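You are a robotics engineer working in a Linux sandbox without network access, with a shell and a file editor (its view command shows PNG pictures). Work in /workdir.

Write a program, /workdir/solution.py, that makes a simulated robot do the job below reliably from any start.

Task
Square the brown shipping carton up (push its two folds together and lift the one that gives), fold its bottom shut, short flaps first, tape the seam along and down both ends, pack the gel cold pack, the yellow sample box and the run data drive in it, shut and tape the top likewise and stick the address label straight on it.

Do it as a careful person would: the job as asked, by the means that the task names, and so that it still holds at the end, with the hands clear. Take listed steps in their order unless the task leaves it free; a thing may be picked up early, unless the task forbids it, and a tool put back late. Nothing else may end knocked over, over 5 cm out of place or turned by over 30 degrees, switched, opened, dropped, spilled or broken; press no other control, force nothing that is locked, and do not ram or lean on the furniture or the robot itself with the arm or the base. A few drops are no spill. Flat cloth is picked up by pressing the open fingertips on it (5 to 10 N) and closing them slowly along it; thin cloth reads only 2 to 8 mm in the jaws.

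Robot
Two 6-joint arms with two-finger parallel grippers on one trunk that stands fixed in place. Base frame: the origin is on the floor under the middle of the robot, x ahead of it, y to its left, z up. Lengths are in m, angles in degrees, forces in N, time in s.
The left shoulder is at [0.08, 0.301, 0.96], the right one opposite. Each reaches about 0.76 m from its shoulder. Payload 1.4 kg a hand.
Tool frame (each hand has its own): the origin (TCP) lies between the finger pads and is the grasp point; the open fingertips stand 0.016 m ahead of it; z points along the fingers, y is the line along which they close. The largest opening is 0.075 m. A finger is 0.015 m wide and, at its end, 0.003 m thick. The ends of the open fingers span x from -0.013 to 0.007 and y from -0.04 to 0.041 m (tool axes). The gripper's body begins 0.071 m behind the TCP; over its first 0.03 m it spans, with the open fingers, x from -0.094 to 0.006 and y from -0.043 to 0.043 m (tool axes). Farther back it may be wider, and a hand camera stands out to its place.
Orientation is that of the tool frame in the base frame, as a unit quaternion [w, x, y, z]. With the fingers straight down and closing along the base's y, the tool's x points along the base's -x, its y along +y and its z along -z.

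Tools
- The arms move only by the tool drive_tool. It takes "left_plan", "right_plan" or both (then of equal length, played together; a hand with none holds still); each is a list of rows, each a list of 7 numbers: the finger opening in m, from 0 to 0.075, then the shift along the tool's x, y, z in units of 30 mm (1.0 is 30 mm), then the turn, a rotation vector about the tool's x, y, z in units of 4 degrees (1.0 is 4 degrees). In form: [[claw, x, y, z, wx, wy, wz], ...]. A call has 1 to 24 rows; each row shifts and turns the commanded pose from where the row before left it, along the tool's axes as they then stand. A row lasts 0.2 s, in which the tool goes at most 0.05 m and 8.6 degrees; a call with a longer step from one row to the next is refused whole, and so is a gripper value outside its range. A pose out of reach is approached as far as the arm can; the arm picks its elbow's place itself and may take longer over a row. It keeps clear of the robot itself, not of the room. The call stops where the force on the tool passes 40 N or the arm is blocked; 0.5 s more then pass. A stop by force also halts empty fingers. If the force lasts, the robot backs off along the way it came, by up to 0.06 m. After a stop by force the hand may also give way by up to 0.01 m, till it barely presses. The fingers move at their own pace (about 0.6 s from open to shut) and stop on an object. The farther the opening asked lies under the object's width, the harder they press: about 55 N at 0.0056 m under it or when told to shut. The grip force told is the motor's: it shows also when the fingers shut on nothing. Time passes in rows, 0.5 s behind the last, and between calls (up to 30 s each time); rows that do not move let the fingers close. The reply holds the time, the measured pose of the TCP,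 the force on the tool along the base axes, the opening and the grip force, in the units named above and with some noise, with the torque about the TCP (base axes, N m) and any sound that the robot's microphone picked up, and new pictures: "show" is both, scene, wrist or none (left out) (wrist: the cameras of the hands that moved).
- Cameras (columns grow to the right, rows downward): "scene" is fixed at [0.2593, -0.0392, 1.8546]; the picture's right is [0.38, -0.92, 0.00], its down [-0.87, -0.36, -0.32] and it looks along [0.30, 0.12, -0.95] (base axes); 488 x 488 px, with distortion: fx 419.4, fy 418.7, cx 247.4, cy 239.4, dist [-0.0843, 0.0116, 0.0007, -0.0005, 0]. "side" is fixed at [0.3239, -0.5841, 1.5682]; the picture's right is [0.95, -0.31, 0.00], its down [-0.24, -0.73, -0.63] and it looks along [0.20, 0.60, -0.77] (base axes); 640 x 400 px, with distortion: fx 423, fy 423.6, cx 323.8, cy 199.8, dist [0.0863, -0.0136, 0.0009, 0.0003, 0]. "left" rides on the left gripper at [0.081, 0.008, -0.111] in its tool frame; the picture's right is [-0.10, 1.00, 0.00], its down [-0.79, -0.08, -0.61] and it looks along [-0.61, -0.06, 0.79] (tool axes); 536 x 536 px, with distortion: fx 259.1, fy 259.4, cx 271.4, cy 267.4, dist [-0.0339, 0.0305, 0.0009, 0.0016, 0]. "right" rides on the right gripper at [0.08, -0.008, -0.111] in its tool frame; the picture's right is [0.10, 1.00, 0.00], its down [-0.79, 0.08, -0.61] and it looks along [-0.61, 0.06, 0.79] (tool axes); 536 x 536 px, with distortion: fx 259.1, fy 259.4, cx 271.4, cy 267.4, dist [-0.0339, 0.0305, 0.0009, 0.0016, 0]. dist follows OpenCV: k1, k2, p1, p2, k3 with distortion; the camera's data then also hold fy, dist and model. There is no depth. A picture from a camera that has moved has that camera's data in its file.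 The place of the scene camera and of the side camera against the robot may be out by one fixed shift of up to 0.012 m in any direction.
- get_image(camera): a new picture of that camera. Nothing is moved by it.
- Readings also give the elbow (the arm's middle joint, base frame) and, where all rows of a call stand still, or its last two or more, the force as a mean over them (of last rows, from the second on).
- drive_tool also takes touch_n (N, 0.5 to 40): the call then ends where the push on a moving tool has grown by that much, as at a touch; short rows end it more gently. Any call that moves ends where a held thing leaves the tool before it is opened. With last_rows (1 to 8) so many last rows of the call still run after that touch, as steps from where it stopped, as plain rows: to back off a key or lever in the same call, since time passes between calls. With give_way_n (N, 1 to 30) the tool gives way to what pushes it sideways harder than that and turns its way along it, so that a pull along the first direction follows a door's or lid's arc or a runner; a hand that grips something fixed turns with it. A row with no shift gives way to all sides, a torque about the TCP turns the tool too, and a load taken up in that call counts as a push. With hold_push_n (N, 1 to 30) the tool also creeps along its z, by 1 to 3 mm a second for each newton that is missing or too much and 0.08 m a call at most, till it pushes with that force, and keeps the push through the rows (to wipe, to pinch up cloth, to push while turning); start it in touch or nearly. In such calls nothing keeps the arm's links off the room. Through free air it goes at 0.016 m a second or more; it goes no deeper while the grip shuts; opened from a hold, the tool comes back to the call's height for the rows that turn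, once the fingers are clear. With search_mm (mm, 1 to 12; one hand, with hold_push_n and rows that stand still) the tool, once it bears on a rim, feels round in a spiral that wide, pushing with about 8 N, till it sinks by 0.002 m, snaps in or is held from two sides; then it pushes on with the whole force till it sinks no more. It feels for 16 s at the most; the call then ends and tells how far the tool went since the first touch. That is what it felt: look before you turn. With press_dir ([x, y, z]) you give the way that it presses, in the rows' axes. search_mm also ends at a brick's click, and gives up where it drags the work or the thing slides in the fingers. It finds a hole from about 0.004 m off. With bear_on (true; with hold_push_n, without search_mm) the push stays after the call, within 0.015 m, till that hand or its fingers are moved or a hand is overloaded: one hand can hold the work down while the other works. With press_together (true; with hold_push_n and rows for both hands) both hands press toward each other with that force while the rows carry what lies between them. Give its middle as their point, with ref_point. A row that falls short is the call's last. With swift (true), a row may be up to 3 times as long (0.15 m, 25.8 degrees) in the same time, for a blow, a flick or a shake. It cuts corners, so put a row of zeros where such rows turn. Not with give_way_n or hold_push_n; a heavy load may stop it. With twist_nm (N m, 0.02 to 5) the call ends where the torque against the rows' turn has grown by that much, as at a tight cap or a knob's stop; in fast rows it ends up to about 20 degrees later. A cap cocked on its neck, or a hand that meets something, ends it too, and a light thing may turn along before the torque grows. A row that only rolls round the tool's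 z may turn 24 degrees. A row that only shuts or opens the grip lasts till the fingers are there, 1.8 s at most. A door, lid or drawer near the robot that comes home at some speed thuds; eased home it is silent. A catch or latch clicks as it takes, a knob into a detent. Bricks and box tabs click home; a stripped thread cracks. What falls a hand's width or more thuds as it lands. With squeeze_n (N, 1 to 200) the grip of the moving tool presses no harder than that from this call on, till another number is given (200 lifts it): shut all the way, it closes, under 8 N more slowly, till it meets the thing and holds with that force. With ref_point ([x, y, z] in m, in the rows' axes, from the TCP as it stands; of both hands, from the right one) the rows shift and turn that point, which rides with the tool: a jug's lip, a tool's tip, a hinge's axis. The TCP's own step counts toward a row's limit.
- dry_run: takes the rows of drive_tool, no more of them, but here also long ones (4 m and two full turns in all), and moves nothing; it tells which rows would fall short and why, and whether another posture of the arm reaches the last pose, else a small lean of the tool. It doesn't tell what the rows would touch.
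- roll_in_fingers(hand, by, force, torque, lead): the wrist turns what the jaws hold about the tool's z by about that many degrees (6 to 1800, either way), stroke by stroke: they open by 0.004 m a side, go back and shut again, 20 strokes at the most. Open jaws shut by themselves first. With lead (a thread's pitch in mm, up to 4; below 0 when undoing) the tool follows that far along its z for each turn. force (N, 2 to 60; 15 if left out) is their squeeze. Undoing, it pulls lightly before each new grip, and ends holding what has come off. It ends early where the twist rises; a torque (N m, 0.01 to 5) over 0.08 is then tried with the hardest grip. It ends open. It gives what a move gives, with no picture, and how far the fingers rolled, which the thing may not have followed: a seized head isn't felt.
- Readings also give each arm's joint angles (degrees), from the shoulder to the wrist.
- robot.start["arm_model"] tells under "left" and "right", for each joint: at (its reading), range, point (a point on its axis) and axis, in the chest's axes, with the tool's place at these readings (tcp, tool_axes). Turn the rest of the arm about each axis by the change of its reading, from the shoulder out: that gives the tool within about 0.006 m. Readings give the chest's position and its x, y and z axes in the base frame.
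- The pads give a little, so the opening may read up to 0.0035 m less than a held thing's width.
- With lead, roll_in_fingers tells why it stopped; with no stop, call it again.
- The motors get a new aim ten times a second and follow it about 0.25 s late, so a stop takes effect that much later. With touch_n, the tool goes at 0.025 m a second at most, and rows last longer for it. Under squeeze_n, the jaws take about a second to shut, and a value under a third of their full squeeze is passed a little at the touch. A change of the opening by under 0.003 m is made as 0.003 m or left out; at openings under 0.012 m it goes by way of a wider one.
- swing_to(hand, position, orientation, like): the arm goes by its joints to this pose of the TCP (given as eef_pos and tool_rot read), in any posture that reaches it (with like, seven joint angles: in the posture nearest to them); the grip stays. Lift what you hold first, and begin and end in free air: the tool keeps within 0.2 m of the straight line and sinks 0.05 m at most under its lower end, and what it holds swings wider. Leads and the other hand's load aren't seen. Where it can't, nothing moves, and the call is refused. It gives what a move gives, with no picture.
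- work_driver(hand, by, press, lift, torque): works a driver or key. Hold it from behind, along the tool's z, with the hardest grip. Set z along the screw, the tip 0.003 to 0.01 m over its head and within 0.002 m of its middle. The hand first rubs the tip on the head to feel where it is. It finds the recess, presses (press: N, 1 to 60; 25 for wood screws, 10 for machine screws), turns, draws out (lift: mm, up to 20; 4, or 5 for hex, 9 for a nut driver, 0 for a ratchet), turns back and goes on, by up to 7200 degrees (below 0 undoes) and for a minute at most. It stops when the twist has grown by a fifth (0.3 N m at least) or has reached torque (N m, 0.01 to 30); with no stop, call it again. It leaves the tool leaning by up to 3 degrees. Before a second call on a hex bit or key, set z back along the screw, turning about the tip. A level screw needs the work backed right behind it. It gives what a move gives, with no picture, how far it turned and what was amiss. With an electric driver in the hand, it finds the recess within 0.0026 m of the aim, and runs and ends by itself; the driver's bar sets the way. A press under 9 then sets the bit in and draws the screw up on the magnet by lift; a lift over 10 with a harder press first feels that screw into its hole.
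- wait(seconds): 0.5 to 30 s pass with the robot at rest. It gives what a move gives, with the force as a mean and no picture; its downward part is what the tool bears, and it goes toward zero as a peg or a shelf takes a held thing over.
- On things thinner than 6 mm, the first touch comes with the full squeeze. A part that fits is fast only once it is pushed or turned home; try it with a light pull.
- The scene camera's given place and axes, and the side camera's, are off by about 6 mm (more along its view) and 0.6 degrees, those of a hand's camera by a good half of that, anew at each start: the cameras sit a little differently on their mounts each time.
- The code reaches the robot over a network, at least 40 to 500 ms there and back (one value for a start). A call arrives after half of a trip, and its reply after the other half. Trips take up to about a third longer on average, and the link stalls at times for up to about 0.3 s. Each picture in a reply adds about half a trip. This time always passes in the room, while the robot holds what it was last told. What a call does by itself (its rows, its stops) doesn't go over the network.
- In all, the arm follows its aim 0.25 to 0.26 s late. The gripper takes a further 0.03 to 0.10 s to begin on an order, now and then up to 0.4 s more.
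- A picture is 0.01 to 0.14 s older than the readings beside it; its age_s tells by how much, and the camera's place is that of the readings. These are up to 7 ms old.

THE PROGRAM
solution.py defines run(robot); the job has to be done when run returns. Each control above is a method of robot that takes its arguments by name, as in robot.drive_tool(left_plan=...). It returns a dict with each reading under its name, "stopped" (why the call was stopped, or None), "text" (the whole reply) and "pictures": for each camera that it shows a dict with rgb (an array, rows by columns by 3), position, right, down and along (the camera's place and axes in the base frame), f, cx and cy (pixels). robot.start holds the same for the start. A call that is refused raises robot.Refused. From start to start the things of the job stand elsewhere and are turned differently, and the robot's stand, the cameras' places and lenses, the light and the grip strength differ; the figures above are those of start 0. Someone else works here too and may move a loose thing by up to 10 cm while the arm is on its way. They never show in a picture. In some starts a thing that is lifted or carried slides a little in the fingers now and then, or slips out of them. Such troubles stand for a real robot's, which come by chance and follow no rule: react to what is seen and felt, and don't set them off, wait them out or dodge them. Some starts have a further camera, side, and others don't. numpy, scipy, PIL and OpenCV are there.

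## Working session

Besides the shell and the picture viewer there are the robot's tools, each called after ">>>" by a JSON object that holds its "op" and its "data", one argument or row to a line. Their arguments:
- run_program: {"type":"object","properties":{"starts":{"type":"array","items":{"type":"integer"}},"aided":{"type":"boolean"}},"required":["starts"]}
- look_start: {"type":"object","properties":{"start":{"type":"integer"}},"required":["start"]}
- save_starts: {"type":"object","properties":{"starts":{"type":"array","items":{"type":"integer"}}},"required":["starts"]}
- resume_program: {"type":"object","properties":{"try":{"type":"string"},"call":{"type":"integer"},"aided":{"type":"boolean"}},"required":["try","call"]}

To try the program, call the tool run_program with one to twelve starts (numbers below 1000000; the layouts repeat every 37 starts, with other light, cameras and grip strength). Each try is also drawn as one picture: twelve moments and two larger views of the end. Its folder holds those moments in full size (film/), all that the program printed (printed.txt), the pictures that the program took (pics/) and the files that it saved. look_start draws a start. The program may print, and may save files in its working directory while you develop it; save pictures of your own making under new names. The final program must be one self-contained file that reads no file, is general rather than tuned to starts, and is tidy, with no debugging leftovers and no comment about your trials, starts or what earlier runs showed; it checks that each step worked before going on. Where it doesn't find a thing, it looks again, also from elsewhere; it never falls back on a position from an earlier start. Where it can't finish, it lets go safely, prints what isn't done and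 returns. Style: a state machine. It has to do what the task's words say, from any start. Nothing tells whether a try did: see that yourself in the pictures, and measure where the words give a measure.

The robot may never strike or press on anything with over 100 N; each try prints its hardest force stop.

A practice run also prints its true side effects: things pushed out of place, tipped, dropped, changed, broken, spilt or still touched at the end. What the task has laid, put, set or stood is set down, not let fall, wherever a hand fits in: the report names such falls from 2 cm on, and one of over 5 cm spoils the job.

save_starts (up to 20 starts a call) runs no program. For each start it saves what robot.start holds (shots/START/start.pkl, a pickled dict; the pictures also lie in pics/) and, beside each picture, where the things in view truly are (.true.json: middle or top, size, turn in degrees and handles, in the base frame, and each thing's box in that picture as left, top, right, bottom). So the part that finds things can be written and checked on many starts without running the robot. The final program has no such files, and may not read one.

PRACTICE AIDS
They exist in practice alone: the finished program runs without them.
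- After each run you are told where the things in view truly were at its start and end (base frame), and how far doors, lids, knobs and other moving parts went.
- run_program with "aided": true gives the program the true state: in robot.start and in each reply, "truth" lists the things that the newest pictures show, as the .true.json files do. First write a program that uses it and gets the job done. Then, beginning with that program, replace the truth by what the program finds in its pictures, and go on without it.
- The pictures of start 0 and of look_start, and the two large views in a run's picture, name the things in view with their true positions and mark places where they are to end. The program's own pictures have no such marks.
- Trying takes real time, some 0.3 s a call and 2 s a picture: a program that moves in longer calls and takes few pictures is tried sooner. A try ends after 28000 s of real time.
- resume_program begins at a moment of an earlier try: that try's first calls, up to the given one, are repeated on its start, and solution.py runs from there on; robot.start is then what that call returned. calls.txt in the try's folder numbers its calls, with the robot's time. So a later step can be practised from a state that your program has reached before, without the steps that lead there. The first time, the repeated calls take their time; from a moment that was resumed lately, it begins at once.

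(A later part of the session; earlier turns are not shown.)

```bash
cd /workdir && cat l.sh m.sh d.sh && wc -l src/*.py && cat src/job.py
```

```text
#!/bin/bash
# l.sh RUN [grep pattern]
cd /workdir; for d in runs/${1}*; do echo "== $d"; grep -E "${2:-.}" $d/log.txt | sed 's/\.0,/,/g; s/\.0\]/]/g; s/, / /g; s/-0 /0 /g; s/None/-/g; s/\([ [-]\)0\./\1./g' | cut -c1-${W:-200}; done
#!/bin/bash
# m.sh run cols scale ids...   (ids: numbers of my own pictures, or a camera name for all of it)
cd /workdir; d=$(ls -d runs/$1*); c=$2; s=$3; shift 3; f=""
for i in "$@"; do if [[ $i =~ ^[0-9]+$ ]]; then f="$f $(ls $d/p$(printf %03d $i)_*.png)"; else f="$f $(ls $d/p[0-9]*_$i.png)"; fi; done
python3 mont.py v/a.png $c $s $f
#!/bin/bash
# d.sh [-r RUN@CALL] "python kwargs for dev_run"
cd /workdir; S=None
if [ "$1" = -r ]; then S=$(python3 -c "
import glob,zlib,base64;r,n='$2'.split('@');print(repr(base64.b64encode(zlib.compress(open(sorted(glob.glob('runs/%s*/s%04d_*.pk'%(r,int(n))),key=__import__('os').path.getmtime)[-1],'rb').read())).decode()))"); shift 2; fi
printf '\ndef run(robot): dev_run(robot, %s, %s)\n' "$S" "$1" > /tmp/run.py; ./b.sh $2 /tmp/run.py
   166 src/bench.py
    86 src/cam.py
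   110 src/carton.py
    79 src/dev.py
    90 src/eyes.py
   200 src/job.py
   191 src/kin.py
   263 src/packer.py
   262 src/rig.py
   121 src/room.py
   115 src/see.py
   337 src/shaper.py
   251 src/taper.py
    99 src/things.py
   116 src/touch.py
    29 src/x1.py
  2515 total


class Job:
    """The state machine: each state does one step, checks it, and names the next state."""

    def __init__(self, robot):
        self.bench = bench = Bench(robot)
        self.arms, self.mover, self.folder, self.gun = bench.arms, Mover(bench), Folder(bench), Gun(bench)
        self.squarer, self.taper, self.packer, self.labeller = Squarer(bench), Taper(bench, self.gun), Packer(bench), Labeller(bench)
        self.visits, self.broken_off, self.uncreased, self.setbacks = Counter(), None, SIDES, 0
        self.to_do = ["square the carton up", "shut and tape its bottom", *("pack the " + name for name in SIZES),
                      "shut and tape its top", "stick the label on", "put the tape gun back"]

    def tick_off(self, part):
        if part in self.to_do:
            self.to_do.remove(part)
            self.visits, self.setbacks = Counter(), 0

    def survey(self):
        self.bench.survey()
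        return "square"

    def square(self):
        angle = self.bench.carton.angles[0]
        if angle < 30:
            self.squarer.make_room()
            self.squarer.open(min(1.3, 0.9 + 0.1 * self.visits["square"]))
        elif angle < 84:
            self.squarer.bend()
        else:
            self.tick_off("square the carton up")
            return "stand_up"
        return "square"

    def stand_up(self):
        lying = self.bench.carton
        goal, _ = self.mover.station(lambda x: min(self.folder.plan(Inverted(x, (0,) * 4), SHORT)[0], self.mover.plan_tip(x)[0]),
                                     range(-10, 41, 5))
        self.mover.tip(goal)
        return "short_flaps" if self.bench.see_carton(Inverted(goal, (0,) * 4), lying).HEIGHT else "square"

    def short_flaps(self):
        """The short flaps are bent far in, so that they spring back no higher than level."""
        box = self.bench.carton
        next_up = SIDES if box.LEGS else self.uncreased[-1:]
        if not box.LEGS and self.packer.jut[next_up[0]] > self.free_jut():
            return "shift_goods"
        self.mover.bring(lambda x: self.folder.plan(box._replace(spot=x), SHORT)[0], range(-10, 41, 5))
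        reached = self.folder.fold(SHORT, vec(*(158 if side in next_up else 118 for side in SIDES)))
        self.bench.see_carton()
        self.uncreased = [side for side, angle in zip(SIDES, reached) if side in self.uncreased and angle < 151 - 3 * self.setbacks]
        self.setbacks += any(side in self.uncreased for side in next_up)
        return "short_flaps" if self.uncreased else "long_flaps"

    def free_jut(self):
        """How far the upper thing may reach from the middle toward a short flap that is to swing past it."""
        return 0.049 - 0.005 * self.setbacks

    def shift_goods(self):
        box = self.bench.carton
        self.mover.bring(lambda x: min(1.5 * self.packer.plan_shift(box._replace(spot=x))[0],
                                       self.folder.plan(box._replace(spot=x), SHORT)[0]), range(-10, 41, 5))
        self.packer.shift(self.uncreased[-1], self.free_jut())
        return "short_flaps"

    def long_flaps(self):
        box = self.bench.carton
        self.mover.bring(lambda x: min(self.taper.plan(box._replace(spot=x))[0], self.folder.plan(box._replace(spot=x), LONG)[0]),
                         range(42, 82, 3), self.taper.limits)
        if min(self.bench.carton.angles[::2]) > 36:
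            return "take_gun"
        self.folder.fold(LONG, vec(90, 90))
        jammed = max(self.bench.see_carton().angles[::2]) < 15
        self.uncreased, self.setbacks = SIDES, self.setbacks + jammed
        return "short_flaps" if jammed else "long_flaps"

    def take_gun(self):
        """A gun that can't be taken the other way round where it lies is first laid where it can."""
        if self.gun.park is None:
            self.gun.find_park()
        if self.gun.in_hand() or self.gun.ratings(self.bench.sight("tape gun", "right")[None], REVERSED).max() < 0:
            self.gun.lay(self.gun.park)
            return "take_gun"
        self.gun.take(REVERSED)
        return "tape"

    def tape(self):
        if not self.gun.in_hand():
            return "take_gun"
        self.gun.measure()
        if self.taper.plan(self.bench.carton)[0] < -0.05 * self.visits["tape"]:
            self.gun.lay(self.gun.park)
            return "long_flaps"
        self.taper.tape()
        return "park_gun"

    def park_gun(self):
        self.gun.lay(self.gun.park)
        box = self.bench.see_carton()
        if min(box.angles[::2]) < 70 or not self.taper.holds():
            return "long_flaps"
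        self.tick_off("shut and tape its " + ("bottom" if box.LEGS else "top"))
        return "turn_over" if box.LEGS else "take_label"

    def handy(self, x):
        """How well the open carton stands at a spot for being packed and for its first folds."""
        box = Upright(x, (0,) * 4)
        return min(self.packer.rating(box), self.folder.plan(box, SHORT)[0])

    def turn_over(self):
        box, grips = self.bench.carton, both(lambda side: on_wall(SHORT[side], -0.033, -SIGN[side] * 0.007))
        land = Upright.HEIGHT - Inverted.HEIGHT + 2 * 0.033
        self.mover.bring(lambda x: self.mover.plan(grips, x, 0.08, land, box._replace(spot=x))[0], range(10, 46, 5))
        goal, _ = self.mover.station(lambda x: min(self.handy(x), self.mover.plan(grips, x, 0.08, land)[0]), range(-10, 41, 5))
        self.mover.convey(grips, goal, 6.5, 0.08, land)
        self.bench.note_carton(Upright(goal, (0,) * 4))
        unturned = box._replace(spot=self.bench.see_carton().spot)
        if not shows_tape(self.bench.views, unturned):
            return "pack"
        self.bench.note_carton(unturned)
        return "turn_over"

    def pack(self):
        for name in self.packer.contents():
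            self.tick_off("pack the " + name)
        if len(self.packer.packed) == len(SIZES):
            self.packer.see_upper()
            return "short_flaps"
        if "left" in self.bench.held:
            self.packer.place()
        else:
            self.mover.bring(self.handy, range(-10, 41, 5))
            self.bench.stand_aside("right")
            self.packer.fetch()
        return "pack"

    def take_label(self):
        box, pinch = self.bench.carton, self.labeller.plan_draw()[1]
        self.mover.bring(lambda x: self.labeller.plan(box._replace(spot=x), pinch)[0], range(10, 82, 5))
        self.labeller.draw()
        return "lay_label"

    def lay_label(self):
        if self.labeller.lay(1.2 ** (self.visits["lay_label"] - 1)):
            return "stick_label"
        return "lay_label" if "right" in self.bench.held else "take_label"

    def stick_label(self):
        self.labeller.stick()
        if self.labeller.on_carton() is None:
            self.labeller.hold(self.labeller.pinch)
            return "lay_label"
        self.tick_off("stick the label on")
        return "tidy"

    def tidy(self):
        self.bench.stand_aside("left")
        if not self.gun.put_back():
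            return "tidy"
        self.tick_off("put the tape gun back")
        self.bench.stand_aside("right")
        return "done"

    def recover(self):
        self.bench.withdraw()
        if self.bench.carton is not None:
            self.bench.see_carton()
        return self.broken_off

    def step(self, state):
        self.visits[state] += 1
        if self.visits[state] > 12:
            raise GiveUp("the step %s didn't succeed" % state)
        try:
            return getattr(self, state)()
        except Again as reason:
            log('!! again', str(reason)); DEV['again'] -= 1 #D
            if DEV['again'] < 0: raise #D
            if state != "recover":
                self.broken_off = state
            return "recover"

    def give_up(self):
        """Set down whatever is held and leave with open hands, as far as each of these can still be done."""
        for act in (self.bench.withdraw, self.packer.put_back, self.tidy, *(lambda side=side: self.bench.let_go(side, 0.075) for side in SIDES)):
            try:
                act()
            except (GiveUp, Again, self.arms.robot.Refused) as reason:
                print("While letting go:", reason)


def run(robot):
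    job, state = Job(robot), "survey"
    try:
        while state != "done":
            state = job.step(state)
        print("The carton is packed, taped and labelled.")
    except (GiveUp, robot.Refused) as reason:
        job.give_up()
        print("Stopped because %s. Not done: %s." % (reason, ", ".join(job.to_do) or "nothing"))
```

```bash
cd /workdir && cat src/shaper.py
```

```text
def stations(headings):
    return grid(np.arange(0.33, 0.57, 0.01), np.arange(-0.14, 0.27, 0.01), headings)


def needs(value, what):
    log('rating', what, value) #D
    if value < -0.3:
        raise GiveUp("the arms can't reach to " + what)


class Mover:
    """Moves the carton between two fingertips."""

    def __init__(self, bench):
        self.bench, self.arms = bench, bench.arms

    def plan(self, grips, goal, lift=0.0, land=0.0, carton=None):
        """Rating of a move to a spot by way of a lift, and each hand's pose with its push at a share of the way."""
        carton = carton or self.bench.carton

        def touch(side, share, height):
            (point, normal), way = grips[side], share * (goal - carton.spot)
            F = moved(carton._replace(spot=carton.spot + way).frame, height * UP)
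            blocks = [(F @ pose(point - END * normal), (0.3, 2 * END, 0.3))] if land else carton.blocks(F)
            return Touch(apply(F, point), F[:3, :3] @ normal, blocks, rz(way[2]))

        R, value = attitudes(self.arms, both(lambda side: [touch(side, 0, 0).off(0.025), touch(side, 0, 0), touch(side, 0.5, lift),
                                                           touch(side, 1, land), touch(side, 1, land).off(0.025)]), cornered)
        return value, lambda side, share, height, push=0.0, gap=0.0: touch(side, share, height).off(gap).pressed(R[side], push, 0.6 * (height > 0))

    def convey(self, grips, goal, push, lift=0.0, land=0.0):
        """With a height to land at, the carton is given time to swing round the fingertips. It is let slip the last
        millimetres: pressed on the table, it would slide between them under the full squeeze and go askew."""
        arms, (value, hand) = self.arms, self.plan(grips, goal, lift, land)
        needs(value, "move the carton")
        arms.claw = both(lambda side: 0.0)
        self.bench.approach(both(lambda side: hand(side, 0, 0, gap=0.03)[0]))
        arms.settle(both(lambda side: hand(side, 0, 0, gap=0.014)[0]))
        arms.move(both(lambda side: [hand(side, 0, 0), hand(side, 0, 0, push)]), 0.008)
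        arms.move(both(lambda side: [hand(side, share, lift, push) for share in np.linspace(0, 1, 6)]), 0.009, 3)
        self.bench.peek('conveyed') #D
        if land:
            arms.hold(2.5)
        low = land + (0.012 if land else 0.3 * lift)
        arms.move(both(lambda side: hand(side, 1, low, push)), 0.008)
        self.bench.peek('landed') #D
        arms.move(both(lambda side: hand(side, 1, low, gap=0.004)), 0.004)
        arms.move(both(lambda side: hand(side, 1, low, gap=0.03)), 0.008)

    def station(self, rating, headings, limits=None, skip=()):
        """The spot, free and not far off, at which the standing carton is rated best."""
        spots = stations(headings)
        free = self.bench.floor_room(spots, around(plate(0.185, 0.255, 0), 6), 0.035, skip) / 0.015
        spots, free = spots[free > min(0, free.max() - 0.5)], free[free > min(0, free.max() - 0.5)]
        costs = np.linalg.norm((spots - self.bench.carton.spot) / (1.5, 1.5, 400), axis=1)
        goal, value = best_spot(spots, free if limits is None else np.minimum(free, limits(spots)), costs, rating)
        log('station', goal, value) #D
        return goal, value

    def bring(self, rating, headings, limits=None, skip=()):
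        """Move the standing carton to a station unless it is nearly as well placed already."""
        goal, best = self.station(rating, headings, limits, skip)
        for _ in range(4):
            carton = self.bench.carton
            if rating(carton.spot) > min(best, 0.8) - 0.3 and apply(inv(self.bench.brink), carton.polygons())[..., 0].min() > -0.05:
                return
            if carton.LEGS and max(carton.angles) < 45:
                self.tip(goal)
            else:
                self.hop(goal)
            self.bench.see_carton()

    def hop(self, goal):
        """Take the standing carton by its short or its long walls as far toward a spot as the arms can follow."""
        carton, lift = self.bench.carton, 0.015 if self.bench.carton.LEGS else 0.0
        hops = [(both(lambda side: on_wall(walls[side], 0.015)), carton.spot + share * (goal - carton.spot), share)
                for walls in (SHORT, LONG) for share in (1, 0.8, 0.6, 0.4, 0.2)]
        grips, goal, _ = max(hops, key=lambda hop: 3 * min(self.plan(*hop[:2], lift)[0], 0.5) + hop[2])
        lag = 0 if lift else 0.004 / (np.linalg.norm((goal - carton.spot) * (1, 1, 0.0015)) + 0.001)
        self.convey(grips, goal + lag * (goal - carton.spot), 6.5, lift)
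        self.bench.note_carton(carton._replace(spot=goal))

    def plan_tip(self, goal):
        """Rating and the left hand's poses for tipping the open tube on its far end by a long flap, to stand at a spot."""
        carton = self.bench.carton
        lying = isinstance(carton, Tube)
        here, there = (spot(on_table(x) @ pose((ahead, 0, 0))) for x, ahead in ((carton.spot, 0.1355 if lying else -0.088), (goal, -0.088)))
        grips = np.array([pose((0, y, 0), aim(yaw, 90, 90)) for y in (0, -0.03, 0.03) for yaw in (-30, -20, -38, -10)])

        def hand(share, tilt, lift=0.0, bend=0.0, dip=0.0, gap=0.0):
            edge = on_table(here + share * (there - here)) @ pose(lift * UP, ry(tilt))
            return edge @ pose((-0.186, 0, 0.174), ry(-bend)) @ pose((-0.07 - gap, 0, 0), ry(dip)) @ grips

        tilt, dip, raised = (0, 12, 18) if lying else (90, -15, 70)
        stacks = [hand(0, tilt, dip=dip, gap=0.05), hand(0, tilt, dip=dip), hand(0, raised, 0.005), hand(0.5, raised / 2 + 25, 0.012),
                  hand(1, 50, 0.012), hand(1, 62), hand(1, 76, bend=6), hand(1, 90, bend=15), hand(1, 90, dip=-22, gap=0.04)]
        ratings = rate(self.bench.room, "left", stacks, 0.04, touch=(), skip=("carton",)) - np.arange(len(grips)) / 100
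        return ratings.max(), [stack[ratings.argmax()] for stack in stacks]

    def tip(self, goal):
        """Till a flap is folded in, the walls would fold up under a squeeze; so the tube is moved by one flap."""
        arms, (value, path) = self.arms, self.plan_tip(goal)
        needs(value, "stand the carton up")
        self.bench.stand_aside("right")
        arms.claw["left"] = 0.045
        self.bench.approach({"left": path[0]})
        arms.settle({"left": path[0]})
        arms.move({"left": path[1]}, 0.012)
        arms.grip("left", 0.0, squeeze_n=30)
        self.bench.peek('pinched %.4f' % arms.width('left')) #D
        if arms.width("left") > 0.0005:
            arms.move({"left": path[2:-1]}, 0.014, 4)
            self.bench.note_carton(Inverted(goal, (0,) * 4))
        self.bench.peek('tipped %.4f' % arms.width('left')) #D
        arms.grip("left", 0.07, squeeze_n=200)
        arms.move({"left": arms.at("left") @ pose((0, 0, -0.05))})


class Squarer:
    """Opens the flat carton into a square tube."""

    SQUEEZE = ((9, 0), (18, 0.003), (25, 0.006), (25, 0.014), (22, 0.024), (18, 0.04), (13, 0.06), (9, 0.09), (5, 0.12))
    DRAG = {"left": vec(-0.03, 0.05, 0.009), "right": vec(-0.03, -0.17, 0.011)}

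    def __init__(self, bench):
        self.bench, self.arms = bench, bench.arms

    @staticmethod
    def finger(side, y, z, lean):
        return tip_at((0, y, z), rx(-SIGN[side] * lean) @ ry(172 - 100 * z))

    @staticmethod
    def shift(angle):
        return np.interp(angle, (48, 110), (0, 0.16))

    def arc(self, side, angle):
        """The right hand turns its wall up while the left one, just off the table, pushes the carton along under it."""
        if side == "left":
            return self.finger(side, 0.123 - self.shift(angle), 0.013, max(10, angle - 62))
        return self.finger(side, -0.121 - 0.16 * cos(angle) - self.shift(angle), 0.16 * sin(angle), 0.4 * angle - 5)

    def opened(self, x):
        return Tube(spot(on_table(x) @ pose((0, -self.shift(122), 0))), (58,))

    def ratings(self, spots):
        """How well the hands get at both folds of the flat carton at each spot."""
        keys = {"left": [self.finger("left", 0.137, 0, 10), self.arc("left", 85), self.arc("left", 122)],
                "right": [self.finger("right", -0.307, 0, -5), self.arc("right", 80), self.arc("right", 122)]}
        values = [rate(self.bench.room, side, [frames(spots) @ T for T in keys[side]], 0.0, touch=(), skip=("table", "carton"))
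                  for side in SIDES]
        free = self.bench.floor_room(spots, around(rectangle(-0.137, 0.137, -0.29, 0.12, 0), 8), 0.05)
        return np.min([*values, free / 0.015], 0)

    def make_room(self):
        spots, here = stations(range(-24, 33, 4)), self.bench.carton.spot
        goal, best = best_spot(spots, self.ratings(spots), np.linalg.norm((spots - here) / (0.8, 0.8, 200), axis=1),
                               lambda x: self.plan_bend(self.opened(x))[0])
        log('flat to', here, goal, best) #D
        for share in (0.7, 0.45, 0.2):
            here = self.bench.carton.spot
            value = min(self.ratings(here[None])[0], self.plan_bend(self.opened(here))[0])
            if value > share * min(best, 0.8) or (np.abs(here - goal) < (0.008, 0.008, 3)).all():
                return
            self.drag(Tube(goal, (2,)))

    def drag(self, goal):
        """Slide the flat carton under two fingertips."""
        arms, carton = self.arms, self.bench.carton
        above = (0.03 + 0.172 * sin(carton.angles[0])) * UP
        touches = both(lambda side: [flat.touch(self.DRAG[side], UP) for flat in (goal._replace(spot=carton.spot), goal)])
        R, value = attitudes(arms, touches, end_on)
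        needs(value, "move the flat carton")

        def stroke(side):
            start, end = (touch.pose(R[side]) for touch in touches[side])
            way = (end - start)[:3, 3] / (np.linalg.norm(end - start) + 0.003)
            end = moved(end, 0.003 * way)
            return [start, (start, -8 * UP), (start, 4 * way - 8 * UP), (end, 4 * way - 8 * UP), end, moved(end, above)]

        arms.claw = both(lambda side: 0.0)
        self.bench.approach(both(lambda side: moved(stroke(side)[0], above)))
        arms.move(both(stroke), 0.009)
        self.bench.note_carton(goal)
        self.bench.see_carton()

    def hand(self, side, T, inward=0.0, down=0.0):
        F = self.bench.carton.frame
        return F @ T, F[:3, :3] @ vec(0, -SIGN[side] * inward, -down)

    def open(self, vigour):
        """Push the two folds together and lift the right one; if it gives, turn its wall on past upright."""
        arms, flat = self.arms, self.bench.carton
        gape = max(0.0, 0.172 * sin(flat.angles[0]) - 0.013)

        def at_folds(z, force=0.0, gap=0.0, rise=0.0):
            y = -0.123 - math.sqrt(0.17 ** 2 - (z + 0.006) ** 2)
            down = (0, 0) if rise else (3 + 3 * (not gap), -0.5 if z else 2.5)
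            return {"left": self.hand("left", self.finger("left", 0.123 + gap, rise, 10), 0.9 * force, down[0]),
                    "right": self.hand("right", self.finger("right", y - gap, z + rise, 200 * z - 5), force, down[1])}

        arms.claw = both(lambda side: 0.0)
        self.bench.approach({side: T for side, (T, _) in at_folds(gape, 0, 0.008, 0.08).items()})
        arms.settle({side: T for side, (T, _) in at_folds(gape, 0, 0.008, 0.03).items()})
        arms.move(at_folds(gape, 0, 0.012), 0.006)
        for force, z in self.SQUEEZE:
            z += gape * (1 - z / 0.12)
            arms.move(at_folds(z, vigour * min(force, 1 / (z + 0.015))), 0.01, 2)
            self.bench.peek((force, z), False) #D
        if np.linalg.norm(arms.point("left") - arms.point("right")) < 0.4:
            self.turn_up()
        else:
            arms.move(both(lambda side: [at_folds(*stage)[side] for stage in ((0.05,), (0.005,), (0, 0, 0.012, 0.01), (0, 0, 0.012, 0.08))]), 0.01)
        return self.bench.see_carton(self.opened(flat.spot), flat, flat._replace(angles=(30,)))

    def turn_up(self):
        arms, flat = self.arms, self.bench.carton
        arms.move({"left": self.hand("left", self.arc("left", 0), 2)}, 0.004)
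        for angle in (55, 70, 85, 100, 110, 122):
            arms.move(both(lambda side: self.hand(side, self.arc(side, angle), 2.5)), 0.01, 4)
            self.bench.peek(angle, angle in (70, 122)) #D
            if np.linalg.norm(arms.spring("left")) > 18:
                break
        shift = self.shift(angle)
        back = [self.finger("right", -0.13 - 0.15 * cos(a) - shift, 0.15 * sin(a), 0.4 * angle - 5) for a in np.linspace(angle - 15, 50, 4)]
        arms.move({"right": [flat.frame @ T for T in (*back, self.finger("right", -0.27 - shift, 0.19, 30))]}, 0.012)
        arms.move({"left": [flat.frame @ moved(self.arc("left", angle), (0, 0.035, 0.015)), flat.frame @ self.finger("left", 0.19 - shift, 0.12, 30)]})
        self.bench.note_carton(self.opened(flat.spot))

    def plan_bend(self, tube):
        """The left hand pins the front wall by its flap; the right one pushes the right wall over."""
        def touch(side, angle):
            bent, normal = tube._replace(angles=(angle,)), vec(0, -sin(angle), -cos(angle))
            if side == "left":
                return bent.touch(vec(-0.121, np.interp(tube.spot[2], (5, 18), (0.01, -0.04)), 0.004), UP)
            point = vec(-0.012, -0.121 - 0.14 * cos(angle), 0.002 + 0.14 * sin(angle)) + 0.002 * normal
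            return bent.touch(point, normal, rot(tube.frame[:3, 0], -0.4 * (angle - 90)))

        start = tube.angles[0]
        R, value = attitudes(self.arms, both(lambda side: [touch(side, start).off(0.025), touch(side, start), touch(side, 135)]))
        return value, lambda side, angle, push=0.0, gap=0.0: touch(side, angle).off(gap).pressed(R[side], push)

    def bend(self):
        """Bend the walls' creases well past square, so that they spring back to it."""
        arms, start = self.arms, self.bench.carton.angles[0]
        value, hand = self.plan_bend(self.bench.carton)
        needs(value, "square the carton")
        arms.claw = both(lambda side: 0.0)
        self.bench.approach(both(lambda side: hand(side, start, gap=0.03)[0]))
        arms.settle({"left": hand("left", start, gap=0.015)[0]})
        pin, force = hand("left", start, 16)
        arms.move({"left": [pin, (pin, force), (pin, force - 2 * self.bench.carton.frame[:3, 1])]}, 0.01)
        self.bench.peek('pinned'); log(arms.force('left')) #D
        arms.move({"right": [hand("right", angle, 3) for angle in np.linspace(start, 145, 7)]}, 0.012)
        arms.hold(np.interp(start, (70, 85), (4, 1.5)))
        self.bench.peek('bent') #D
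        arms.move({"right": [hand("right", angle, gap=0.015) for angle in (135, 120, 105, 90, 75)]}, 0.015)
        arms.move({"left": [hand("left", start), hand("left", start, gap=0.03)]}, 0.012)
        self.bench.note_carton(self.bench.carton._replace(angles=(85,)))
        return self.bench.see_carton()


class Folder:
    """Folds two opposite flaps at once, so that the pushes on the carton cancel. Angles come as (left, right)."""

    def __init__(self, bench):
        self.bench, self.arms = bench, bench.arms

    @staticmethod
    def sprung(angle):
        """Where a flap comes to rest after it has been bent so far."""
        return np.maximum(0.72 * angle - 18, 0)

    @staticmethod
    def folded(box, walls, angles):
        bent = dict(zip(walls.values(), np.broadcast_to(angles, len(walls))))
        return box._replace(angles=[bent.get(k, angle) for k, angle in enumerate(box.angles)])

    def touch(self, box, walls, side, angle):
        radius = np.interp(angle, (0, 25, 60, 90), (0.066, 0.066, 0.06, 0.05) if walls is SHORT else (0.068, 0.073, 0.072, 0.062))
        turn = rot((box.frame @ hinge(walls[side]))[:3, 1], -0.4 * min(angle, 135))
        return self.folded(box, walls, angle).touch(*on_flap(walls[side], angle, radius), turn)

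    def plan(self, box, walls):
        angles, manner = ((0, 62, 100, 150), to_the_last) if walls is SHORT else ((0, 45, 90), anyhow)
        touches = both(lambda side: [self.touch(box, walls, side, angle) for angle in angles])
        R, value = attitudes(self.arms, both(lambda side: [touches[side][0].off(0.025), *touches[side]]), manner)

        def hands(angles, gap=0.0):
            return {side: self.touch(box, walls, side, angle).off(gap).pose(R[side]) for side, angle in zip(SIDES, angles)}

        return max(value, 3 * value if walls is SHORT else value), hands

    def lock(self, hands):
        """Bend the first two flaps in briskly: till they lie between the others, the tube creeps askew under the push."""
        box, angles = self.bench.carton, (8, 20, 32, 44)
        self.arms.move({side: [hands((0, 0))[side]] + [(hands((a, a))[side], -4 * self.touch(box, SHORT, side, a).normal) for a in angles]
                        for side in SIDES}, 0.03, 8)
        self.bench.peek('lock', False) #D
        return np.full(2, angles[-1] - 5.0)

    def bend(self, walls, hands, ends):
        """Bend flaps to their angles or till they resist, and let them spring back. Gives the angles reached."""
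        arms, box = self.arms, self.bench.carton
        starts = np.take(box.angles, list(walls.values()))
        arms.settle(hands(starts, 0.012))
        if box.LEGS and max(box.angles) < 20:
            starts = self.lock(hands)
        spans, reached, slid, slack = np.maximum(ends - starts, 1), starts, dict.fromkeys(walls, 0.0), 2
        for _ in range(6 + int(spans.max() / 7)):
            angles = starts + spans * min(1, np.min((reached + (11 if 10 < reached.min() < 50 else 14) - starts) / spans))
            flaps = {side: box.frame[:3, :3] @ hinge(walls[side])[:3, :3] @ ry(10 - angle) for side, angle in zip(walls, angles)}
            arms.push({side: moved(T, slid[side] * flaps[side][:, 2]) for side, T in hands(angles).items()},
                      {side: -R[:, 0] for side, R in flaps.items()}, 1, 16)
            misses = {side: v @ flaps[side] for side, v in arms.left_over(hands(angles)).items()}
            slid = {side: np.clip(slid[side] + 0.6 * v[2], -0.015, 0.025) for side, v in misses.items()}
            reached = angles + np.degrees([v[0] / 0.055 for v in misses.values()])
            self.bench.peek(reached.round(), False) #D
            slack += (angles > ends - 1).all()
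            if (reached > ends - slack).all():
                break
        arms.hold(1.5)
        self.bench.peek('folded') #D
        way = [hands(a, 0.005) for a in np.linspace(reached, self.sprung(reached), 4)] + [hands(self.sprung(reached), 0.035)]
        arms.move({side: [stage[side] for stage in way] for side in walls})
        self.bench.note_carton(self.folded(box, walls, self.sprung(reached)))
        log('reached', reached) #D
        return reached

    def fold(self, walls, ends):
        box = self.bench.carton
        value, hands = self.plan(box, walls)
        needs(value, "fold the flaps")
        self.arms.claw = both(lambda side: 0.0)
        self.bench.approach(hands(np.take(box.angles, list(walls.values())), 0.03))
        return self.bend(walls, hands, ends)
```

```bash
cd /workdir && cat src/rig.py src/touch.py
```

```text
class GiveUp(Exception):
    """The job can't be carried on."""


    """A step has to be begun anew."""


def read_pose(reply, side):
    w, x, y, z = reply[side + "_tool_rot"]
    return pose(reply[side + "_eef_pos"], Rotation.from_quat([x, y, z, w]).as_matrix())


def other_side(side):
    return SIDES[side == "left"]


def both(make):
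    return {side: make(side) for side in SIDES}


def aside(side):
    return pose((0.2, 0.52 * SIGN[side], 1.02), aim(60 * SIGN[side], 10))


def paces(A, B, step, turn):
    """In how many steps of at most this length and turn one pose is reached from the other."""
    D = inv(A) @ B
    return max(1, math.ceil(max(np.linalg.norm(D[:3, 3]) / step, angle_of(D[:3, :3]) / turn) - 1e-6))


class Arms:
    """Moves both arms through poses in the base frame, allowing for their softness and friction."""

    def __init__(self, robot, room):
        self.robot, self.room, self.reply = robot, room, robot.start
        self.told, self.sent = both(self.joints), both(lambda side: read_pose(self.reply, side))
        self.claw = both(lambda side: 0.075)
        self.tip = both(lambda side: TIP)
        self.weight = both(lambda side: (0.0, TIP))
        self.lead = both(lambda side: np.zeros(6))
        self.trim = both(lambda side: np.zeros(6))
        self.unsure = set()
        self.heard = []

    def at(self, side):
        return fk(side, self.joints(side))

    def aimed(self, side):
        return fk(side, self.told[side])

    def force(self, side):
        return np.array(self.reply[side + "_wrist_force"], float)

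    def width(self, side):
        return self.reply[side + "_grip_width"]

    def joints(self, side):
        return np.delete(self.reply[side + "_joint angles"], 2)

    def balls(self, side):
        return self.room.balls(side, self.joints(side), self.width(side))

    def point(self, side, T=None):
        """Where the working point of a hand is: the fingers' ends or the tip of what it holds."""
        return apply(self.at(side) if T is None else T, self.tip[side])

    def carry(self, side, balls=(), weight=0.0, middle=TIP, tip=TIP):
        """Note what a hand holds, in its tool frame."""
        self.room.load[side] = np.reshape(balls, (-1, 4))
        self.weight[side], self.tip[side] = (weight, middle), tip

    def emptied(self, side):
        return self.weight[side][0] > 0 and self.width(side) < 0.012

    def call(self, name, **arguments):
        reply = getattr(self.robot, name)(**arguments)
        self.heard += [line for line in reply["text"].split("\n") if "heard" in line]
        if name != "get_image":
            self.reply = reply
        return reply

    def past_friction(self, side, q):
        """A command, led on by the dead band of each joint in the way that the joint turns."""
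        band = STICTION * (1 + 0.12 * self.weight[side][0])
        self.lead[side] = np.clip(self.lead[side] + 2 * (q - self.told[side]), -band, band)
        self.told[side] = q
        return fk(side, np.clip(q + self.lead[side], Q_LOW + vec(0, 0, 24, 0, 0, 0), Q_HIGH), AS_READ)

    def row(self, side, T):
        step, self.sent[side] = inv(self.sent[side]) @ T, T
        return [float(v) for v in (self.claw[side], *(step[:3, 3] / 0.03), *(np.degrees(rotvec(step[:3, :3])) / 4))]

    def play(self, paths, **options):
        """One row for each set of joint angles. False if the arms were stopped or fell short."""
        rows = {side: [] for side in paths}
        for i in range(max(len(path) for path in paths.values())):
            legs = {side: (self.sent[side], self.past_friction(side, path[min(i, len(path) - 1)]))
                    for side, path in paths.items()}
            count = max(paces(a, b, 0.0495, 8.5) for a, b in legs.values())
            for side, (a, b) in legs.items():
                rows[side] += [self.row(side, blend(a, b, (k + 1) / count)) for k in range(count)]
        for first in range(0, max(map(len, rows.values())), 24):
            reply = self.call("drive_tool", **{side + "_plan": rows[side][first:first + 24] for side in rows}, **options)
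            short = reply["stopped"] or "out of reach" in reply["text"]
            if short:
                for side in paths:
                    self.told[side], self.sent[side] = self.joints(side), read_pose(reply, side)
                self.unsure.update(SIDES)
            if "left the tool" in reply["text"] and any(weight for weight, _ in self.weight.values()):
                self.hold(1.5)
            if any(map(self.emptied, SIDES)):
                raise Again("a thing has slipped out of the fingers")
            if short:
                return False
        return True

    def braced(self, side, q, force=(0, 0, 0)):
        """What to tell the soft joints so that they stand at q with their load, the working point pushing with a force."""
        (weight, middle), T = self.weight[side], fk(side, q)
        loads = [(np.asarray(force, float), self.point(side, T)), (weight * UP, apply(T, middle))]
        wrench = sum(np.r_[f, np.cross(p - T[:3, 3], f)] for f, p in loads)
        return q + self.trim[side] + np.degrees(jacobian(side, q).T @ wrench / STIFFNESS)

    def command(self, side, T, force=(0, 0, 0)):
        return fk(side, self.braced(side, ik(side, T)[0], force))

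    def move(self, targets, step=0.02, turn=6.0, **options):
        """Straight through a pose or a list of poses for each hand, keeping pace; a pose may come with a force."""
        stages = {side: [self.command(side, *(t if isinstance(t, tuple) else (t,))) for t in (T if isinstance(T, list) else [T])]
                  for side, T in targets.items()}
        paths = {side: [self.aimed(side)] for side in stages}
        for i in range(max(len(poses) for poses in stages.values())):
            legs = {side: (paths[side][-1], poses[min(i, len(poses) - 1)]) for side, poses in stages.items()}
            count = max(paces(a, b, step, turn) for a, b in legs.values())
            for side, (a, b) in legs.items():
                paths[side] += [blend(a, b, (k + 1) / count) for k in range(count)]
        arrived = self.play({side: ik_rows(side, np.array(path[1:]))[0] for side, path in paths.items()}, **options)
        if not arrived and any(words in self.reply["text"] for words in ("passed its limit", "was blocked")):
            raise Again("a hand met something hard")
        return arrived

    def left_over(self, targets):
        return {side: self.point(side, T) - self.point(side) for side, T in targets.items()}

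    def settle(self, targets, within=0.003, tries=2):
        """In free air, bring the hands to these poses as the readings have them."""
        self.move(targets)
        for _ in range(tries):
            astray = {side: targets[side] for side, v in self.left_over(targets).items() if np.linalg.norm(v) > within}
            if not astray:
                break
            for side, T in astray.items():
                self.trim[side] += 0.8 * np.clip(ik(side, T)[0] - self.joints(side), -3, 3)
            self.move(astray)

    def spring(self, side):
        """The force with which the working point bears on things, judged by how far the joints lag."""
        q = self.joints(side)
        free = self.braced(side, q)
        give = np.array([self.braced(side, q, f) - free for f in np.eye(3)]) / STICTION
        return np.linalg.solve(give @ give.T + 0.005 * np.eye(3), give @ ((self.told[side] - free) / STICTION))

    def softness(self, side, way):
        """How far the working point yields along a way for each newton."""
        q = self.joints(side)
        return np.radians(self.braced(side, q, way) - self.braced(side, q)) ** 2 @ STIFFNESS

    def push(self, targets, ways, least, most, step=0.012):
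        """Toward a pose for each hand, its push along a way kept between two forces. Gives the way left to go."""
        stages = {}
        for side, T in targets.items():
            way = unit(ways[side])
            push, soft = np.clip(self.spring(side) @ way, least, most), self.softness(side, way)
            ahead = self.left_over(targets)[side] @ way
            stages[side] = moved(T, way * (np.clip(ahead, (least - push) * soft, (most - push) * soft) - ahead)), push * way
        self.move(stages, step)
        return {side: v @ unit(ways[side]) for side, v in self.left_over(targets).items()}

    def follow(self, targets, most):
        """To a pose for each hand, keeping up the force that it meets, to a limit. Gives the longest way left."""
        forces = {side: self.spring(side) for side in targets}
        self.move({side: (targets[side], f * min(1, most / (np.linalg.norm(f) + 1e-9))) for side, f in forces.items()}, 0.012)
        return max(np.linalg.norm(v) for v in self.left_over(targets).values())

    def relax(self, *sides):
        self.move({side: self.at(side) for side in sides}, 0.012)

    def hold(self, seconds):
        self.call("wait", seconds=max(0.5, seconds))

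    def grip(self, side, opening, **options):
        self.claw[side] = opening
        return self.play({side: [self.told[side]]}, **options)

    def anchor(self, side):
        """After a stop the commanded pose is known only roughly: set it afresh, in free air."""
        q = np.clip(ik(side, self.sent[side], AS_READ)[0], Q_LOW + 1, Q_HIGH - 1)
        T = fk(side, q, AS_READ)
        x, y, z, w = Rotation.from_matrix(T[:3, :3]).as_quat()
        try:
            self.call("swing_to", hand=side, position=T[:3, 3].tolist(), orientation=[w, x, y, z],
                      like=np.insert(q, 2, 0).tolist())
        except self.robot.Refused:
            return
        self.sent[side] = T
        self.unsure.discard(side)

    def route(self, side, goal, speed):
        start = np.clip(self.joints(side), Q_LOW, Q_HIGH)
        opening = max(self.claw[side], self.width(side))
        nodes = self.room.route(side, start, ik(side, goal)[0], opening, self.balls(other_side(side)))
        if nodes is None:
            return None
        Q = np.vstack([np.linspace(a, b, int(np.abs(b - a).max() / 0.5) + 2) for a, b in zip(nodes, nodes[1:])])
        T = arm_points(side, Q)[4]
        turns = np.degrees(np.linalg.norm(rotvec(T[1:, :3, :3] @ T[:-1, :3, :3].transpose(0, 2, 1)), axis=1))
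        effort = np.maximum.reduce([np.linalg.norm(np.diff(T[:, :3, 3], axis=0), axis=1) / 0.042, turns / 7.2,
                                    np.abs(np.diff(Q, axis=0)).max(1) / 10])
        gone = np.r_[0, np.cumsum(effort * (1 + 0.1 * self.weight[side][0]) / speed + 1e-9)]
        strides = np.minimum(1, 0.3 * np.arange(math.ceil(gone[-1] + 1.2), 0, -1))
        marks = gone[-1] * np.cumsum(strides) / strides.sum()
        return np.column_stack([np.interp(marks, gone, Q[:, j]) for j in range(6)])

    def go(self, targets, speed=1.0):
        """Through free air to a pose for each hand, round whatever is in the way; an arm makes way for the other."""
        stuck = self.travel(targets, speed)
        if stuck:
            log('!! making way for', stuck) #D
            other = other_side(stuck)
            if any(self.travel(some, speed) for some in ({other: aside(other)}, {stuck: targets[stuck]}, targets)):
                raise Again("there is no free way for the %s arm" % stuck)

    def travel(self, targets, speed):
        """Gives an arm for which there is no way, if any."""
        targets, stops = dict(targets), 0
        while targets:
            routes = {side: self.route(side, T, speed) for side, T in targets.items()}
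            routes = {side: Q for side, Q in routes.items() if Q is not None}
            if not routes:
                return min(targets)
            if len(routes) == 2:
                count = max(len(Q) for Q in routes.values())
                left, right = (routes[side][np.minimum(np.arange(count), len(routes[side]) - 1)] for side in SIDES)
                moving = self.room.balls("right", right, self.claw["right"])
                if self.room.clearance("left", left, self.claw["left"], moving, skip=("",)).min() < 0.02 or stops:
                    del routes[SIDES[stops - 1]]
            for side in routes:
                self.trim[side] = np.zeros(6)
            arrived = self.play({side: [self.braced(side, q) for q in Q] for side, Q in routes.items()})
            if not arrived and any(paces(self.at(side), targets[side], 0.02, 6) > 1 for side in routes):
                stops, speed = stops + 1, speed * 0.6
                if stops == 3:
                    raise Again("an arm was stopped on its way")
                continue
            for side in routes:
                del targets[side]
                if side in self.unsure:
                    self.anchor(side)
        return None


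TIP_CORNERS = np.array([(x, y, 0.016) for x in (-0.009, 0.006) for y in (-0.003, 0.003)])
ATTITUDES = np.array([aim(yaw, pitch) @ rz(roll) for pitch in range(0, 101, 10)
                      for yaw in np.arange(-180, 180, 12 / max(sin(pitch), 1 / 30)) for roll in range(0, 360, 20)])


def poses(points, R):
    T = np.tile(np.eye(4), (len(R), 1, 1))
    T[:, :3, :3], T[:, :3, 3] = R, points
    return T


def touching(R, point, normal):
    """Tool poses, one for each orientation, that have the foremost corner of the shut fingers on a surface."""
    corners = TIP_CORNERS @ R.transpose(0, 2, 1)
    depth = -corners @ normal
    weight = np.exp((depth - depth.max(1, keepdims=True)) / 0.001)
    return poses(point - (corners * weight[..., None]).sum(1) / weight.sum(1, keepdims=True), R)


class Touch:
    """A place for the fingertips on a surface, with the carton's blocks then and how the hand has turned by then."""

    def __init__(self, point, normal, blocks=None, turn=np.eye(3)):
        self.point, self.normal, self.blocks, self.turn = point, unit(normal), blocks, turn

    def off(self, gap):
        return Touch(self.point + gap * self.normal, self.normal, self.blocks, self.turn)

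    def poses(self, R):
        return touching(self.turn @ R, self.point, self.normal)

    def pose(self, R):
        return self.poses(R[None])[0]

    def pressed(self, R, push, lift=0.0):
        return self.pose(R), lift * UP - push * self.normal


def rate(room, side, stacks, opening, blocks=None, others=None, touch=("carton",), skip=()):
    """For each candidate, how well the arm takes all of its poses: 1 with ample reach and room, below 0 not at all."""
    kept = room.blocks
    solved = [ik_rows(side, T) for T in stacks]
    value = np.min([margin for _, margin in solved], 0) / 15
    for i, (Q, _) in enumerate(solved):
        alive = value > min(0.0, value.max() - 0.3)
        if blocks and blocks[i]:
            room.swap("carton", blocks[i])
        gap = room.clearance(side, Q[alive], opening, others[i] if others else None, skip, touch)
        value[alive] = np.minimum(value[alive], gap / 0.02)
        value[~alive] -= 1
    room.blocks = kept
    return np.minimum(value, 1)


def anyhow(x, y, z):
    return z > -0.1


def to_the_last(x, y, z):
    """At the last touch the slanting backs of the fingers are still clear of the surface."""
    return (z > -0.1) & (z[-1] > np.maximum(-x[-1], 0) + 0.22)


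def end_on(x, y, z):
    """The soft ends of the fingers bear: they take card along, but creep under a lasting load."""
    return (z > 0.7) & (np.abs(y) < 0.2)


def cornered(x, y, z):
    """A hard corner of a finger bears: it has less friction, but doesn't creep."""
    return (np.abs(y) > 0.9 * z) & (np.abs(y) < 1.38 * z) & (np.abs(x) > 0.2)


def candidates(room, side, touches, now, manner, others=None):
    """The orientations in which the shut fingers best follow these touches, best first, with ratings and likings."""
    facing = np.array([-t.normal @ t.turn @ ATTITUDES for t in touches])
    usable = manner(*facing.transpose(2, 0, 1)).all(0)
    R, square = ATTITUDES[usable], facing[:, usable, 2].min(0)
    value = rate(room, side, [t.poses(R) for t in touches], 0.0, [t.blocks for t in touches], others, ("carton", "table"))
    liking = 0.6 * np.minimum(square, 0.7) + 0.05 * np.einsum("nij,ij->n", R, now)
    order = np.argsort(-value - liking)
    kept = np.r_[order[:16], order[16:80:4], order[80:272:12]]
    return R[kept], value[kept], liking[kept]


def attitudes(arms, touches, manner=anyhow):
    """An orientation for each hand, with the two arms clear of each other, and their rating."""
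    R, value, liking = zip(*(candidates(arms.room, side, touches[side], arms.at(side)[:3, :3], manner) for side in SIDES))
    value = np.minimum.outer(*value)
    for pair in zip(*(touches[side] for side in SIDES)):
        (a, a_radii), (b, b_radii) = (shy(arms.room.balls(side, ik_rows(side, touch.poses(some))[0], 0.0))
                                      for side, touch, some in zip(SIDES, pair, R))
        gaps = apart((np.repeat(a, len(b), 0), a_radii), (np.tile(b, (len(a), 1, 1)), b_radii))
        value = np.minimum(value, gaps.reshape(value.shape) / 0.02)
    i, j = np.unravel_index(np.argmax(1.5 * value + np.add.outer(*liking)), value.shape)
    return {"left": R[0][i], "right": R[1][j]}, value[i, j]


def best_spot(spots, limits, costs, rating, patience=45):
    """The spot whose rating less its cost is highest, and that rating. Ratings take time; each is capped by its limit."""
    bounds, rated = np.minimum(limits, 0.8), {}
    for _ in range(patience):
        i = np.argmax(bounds - costs)
        if i in rated:
            break
        value = rating(spots[i])
        rated[i] = min(value, limits[i])
        bounds = np.minimum(bounds, max(value, -1) + np.linalg.norm((spots - spots[i]) / (0.04, 0.03, 10), axis=1))
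    i = max(rated, key=lambda i: min(rated[i], 0.8) - costs[i])
    return spots[i], rated[i]


def grid(*ranges):
    return np.stack(np.meshgrid(*ranges), -1).reshape(-1, len(ranges)).astype(float)
```

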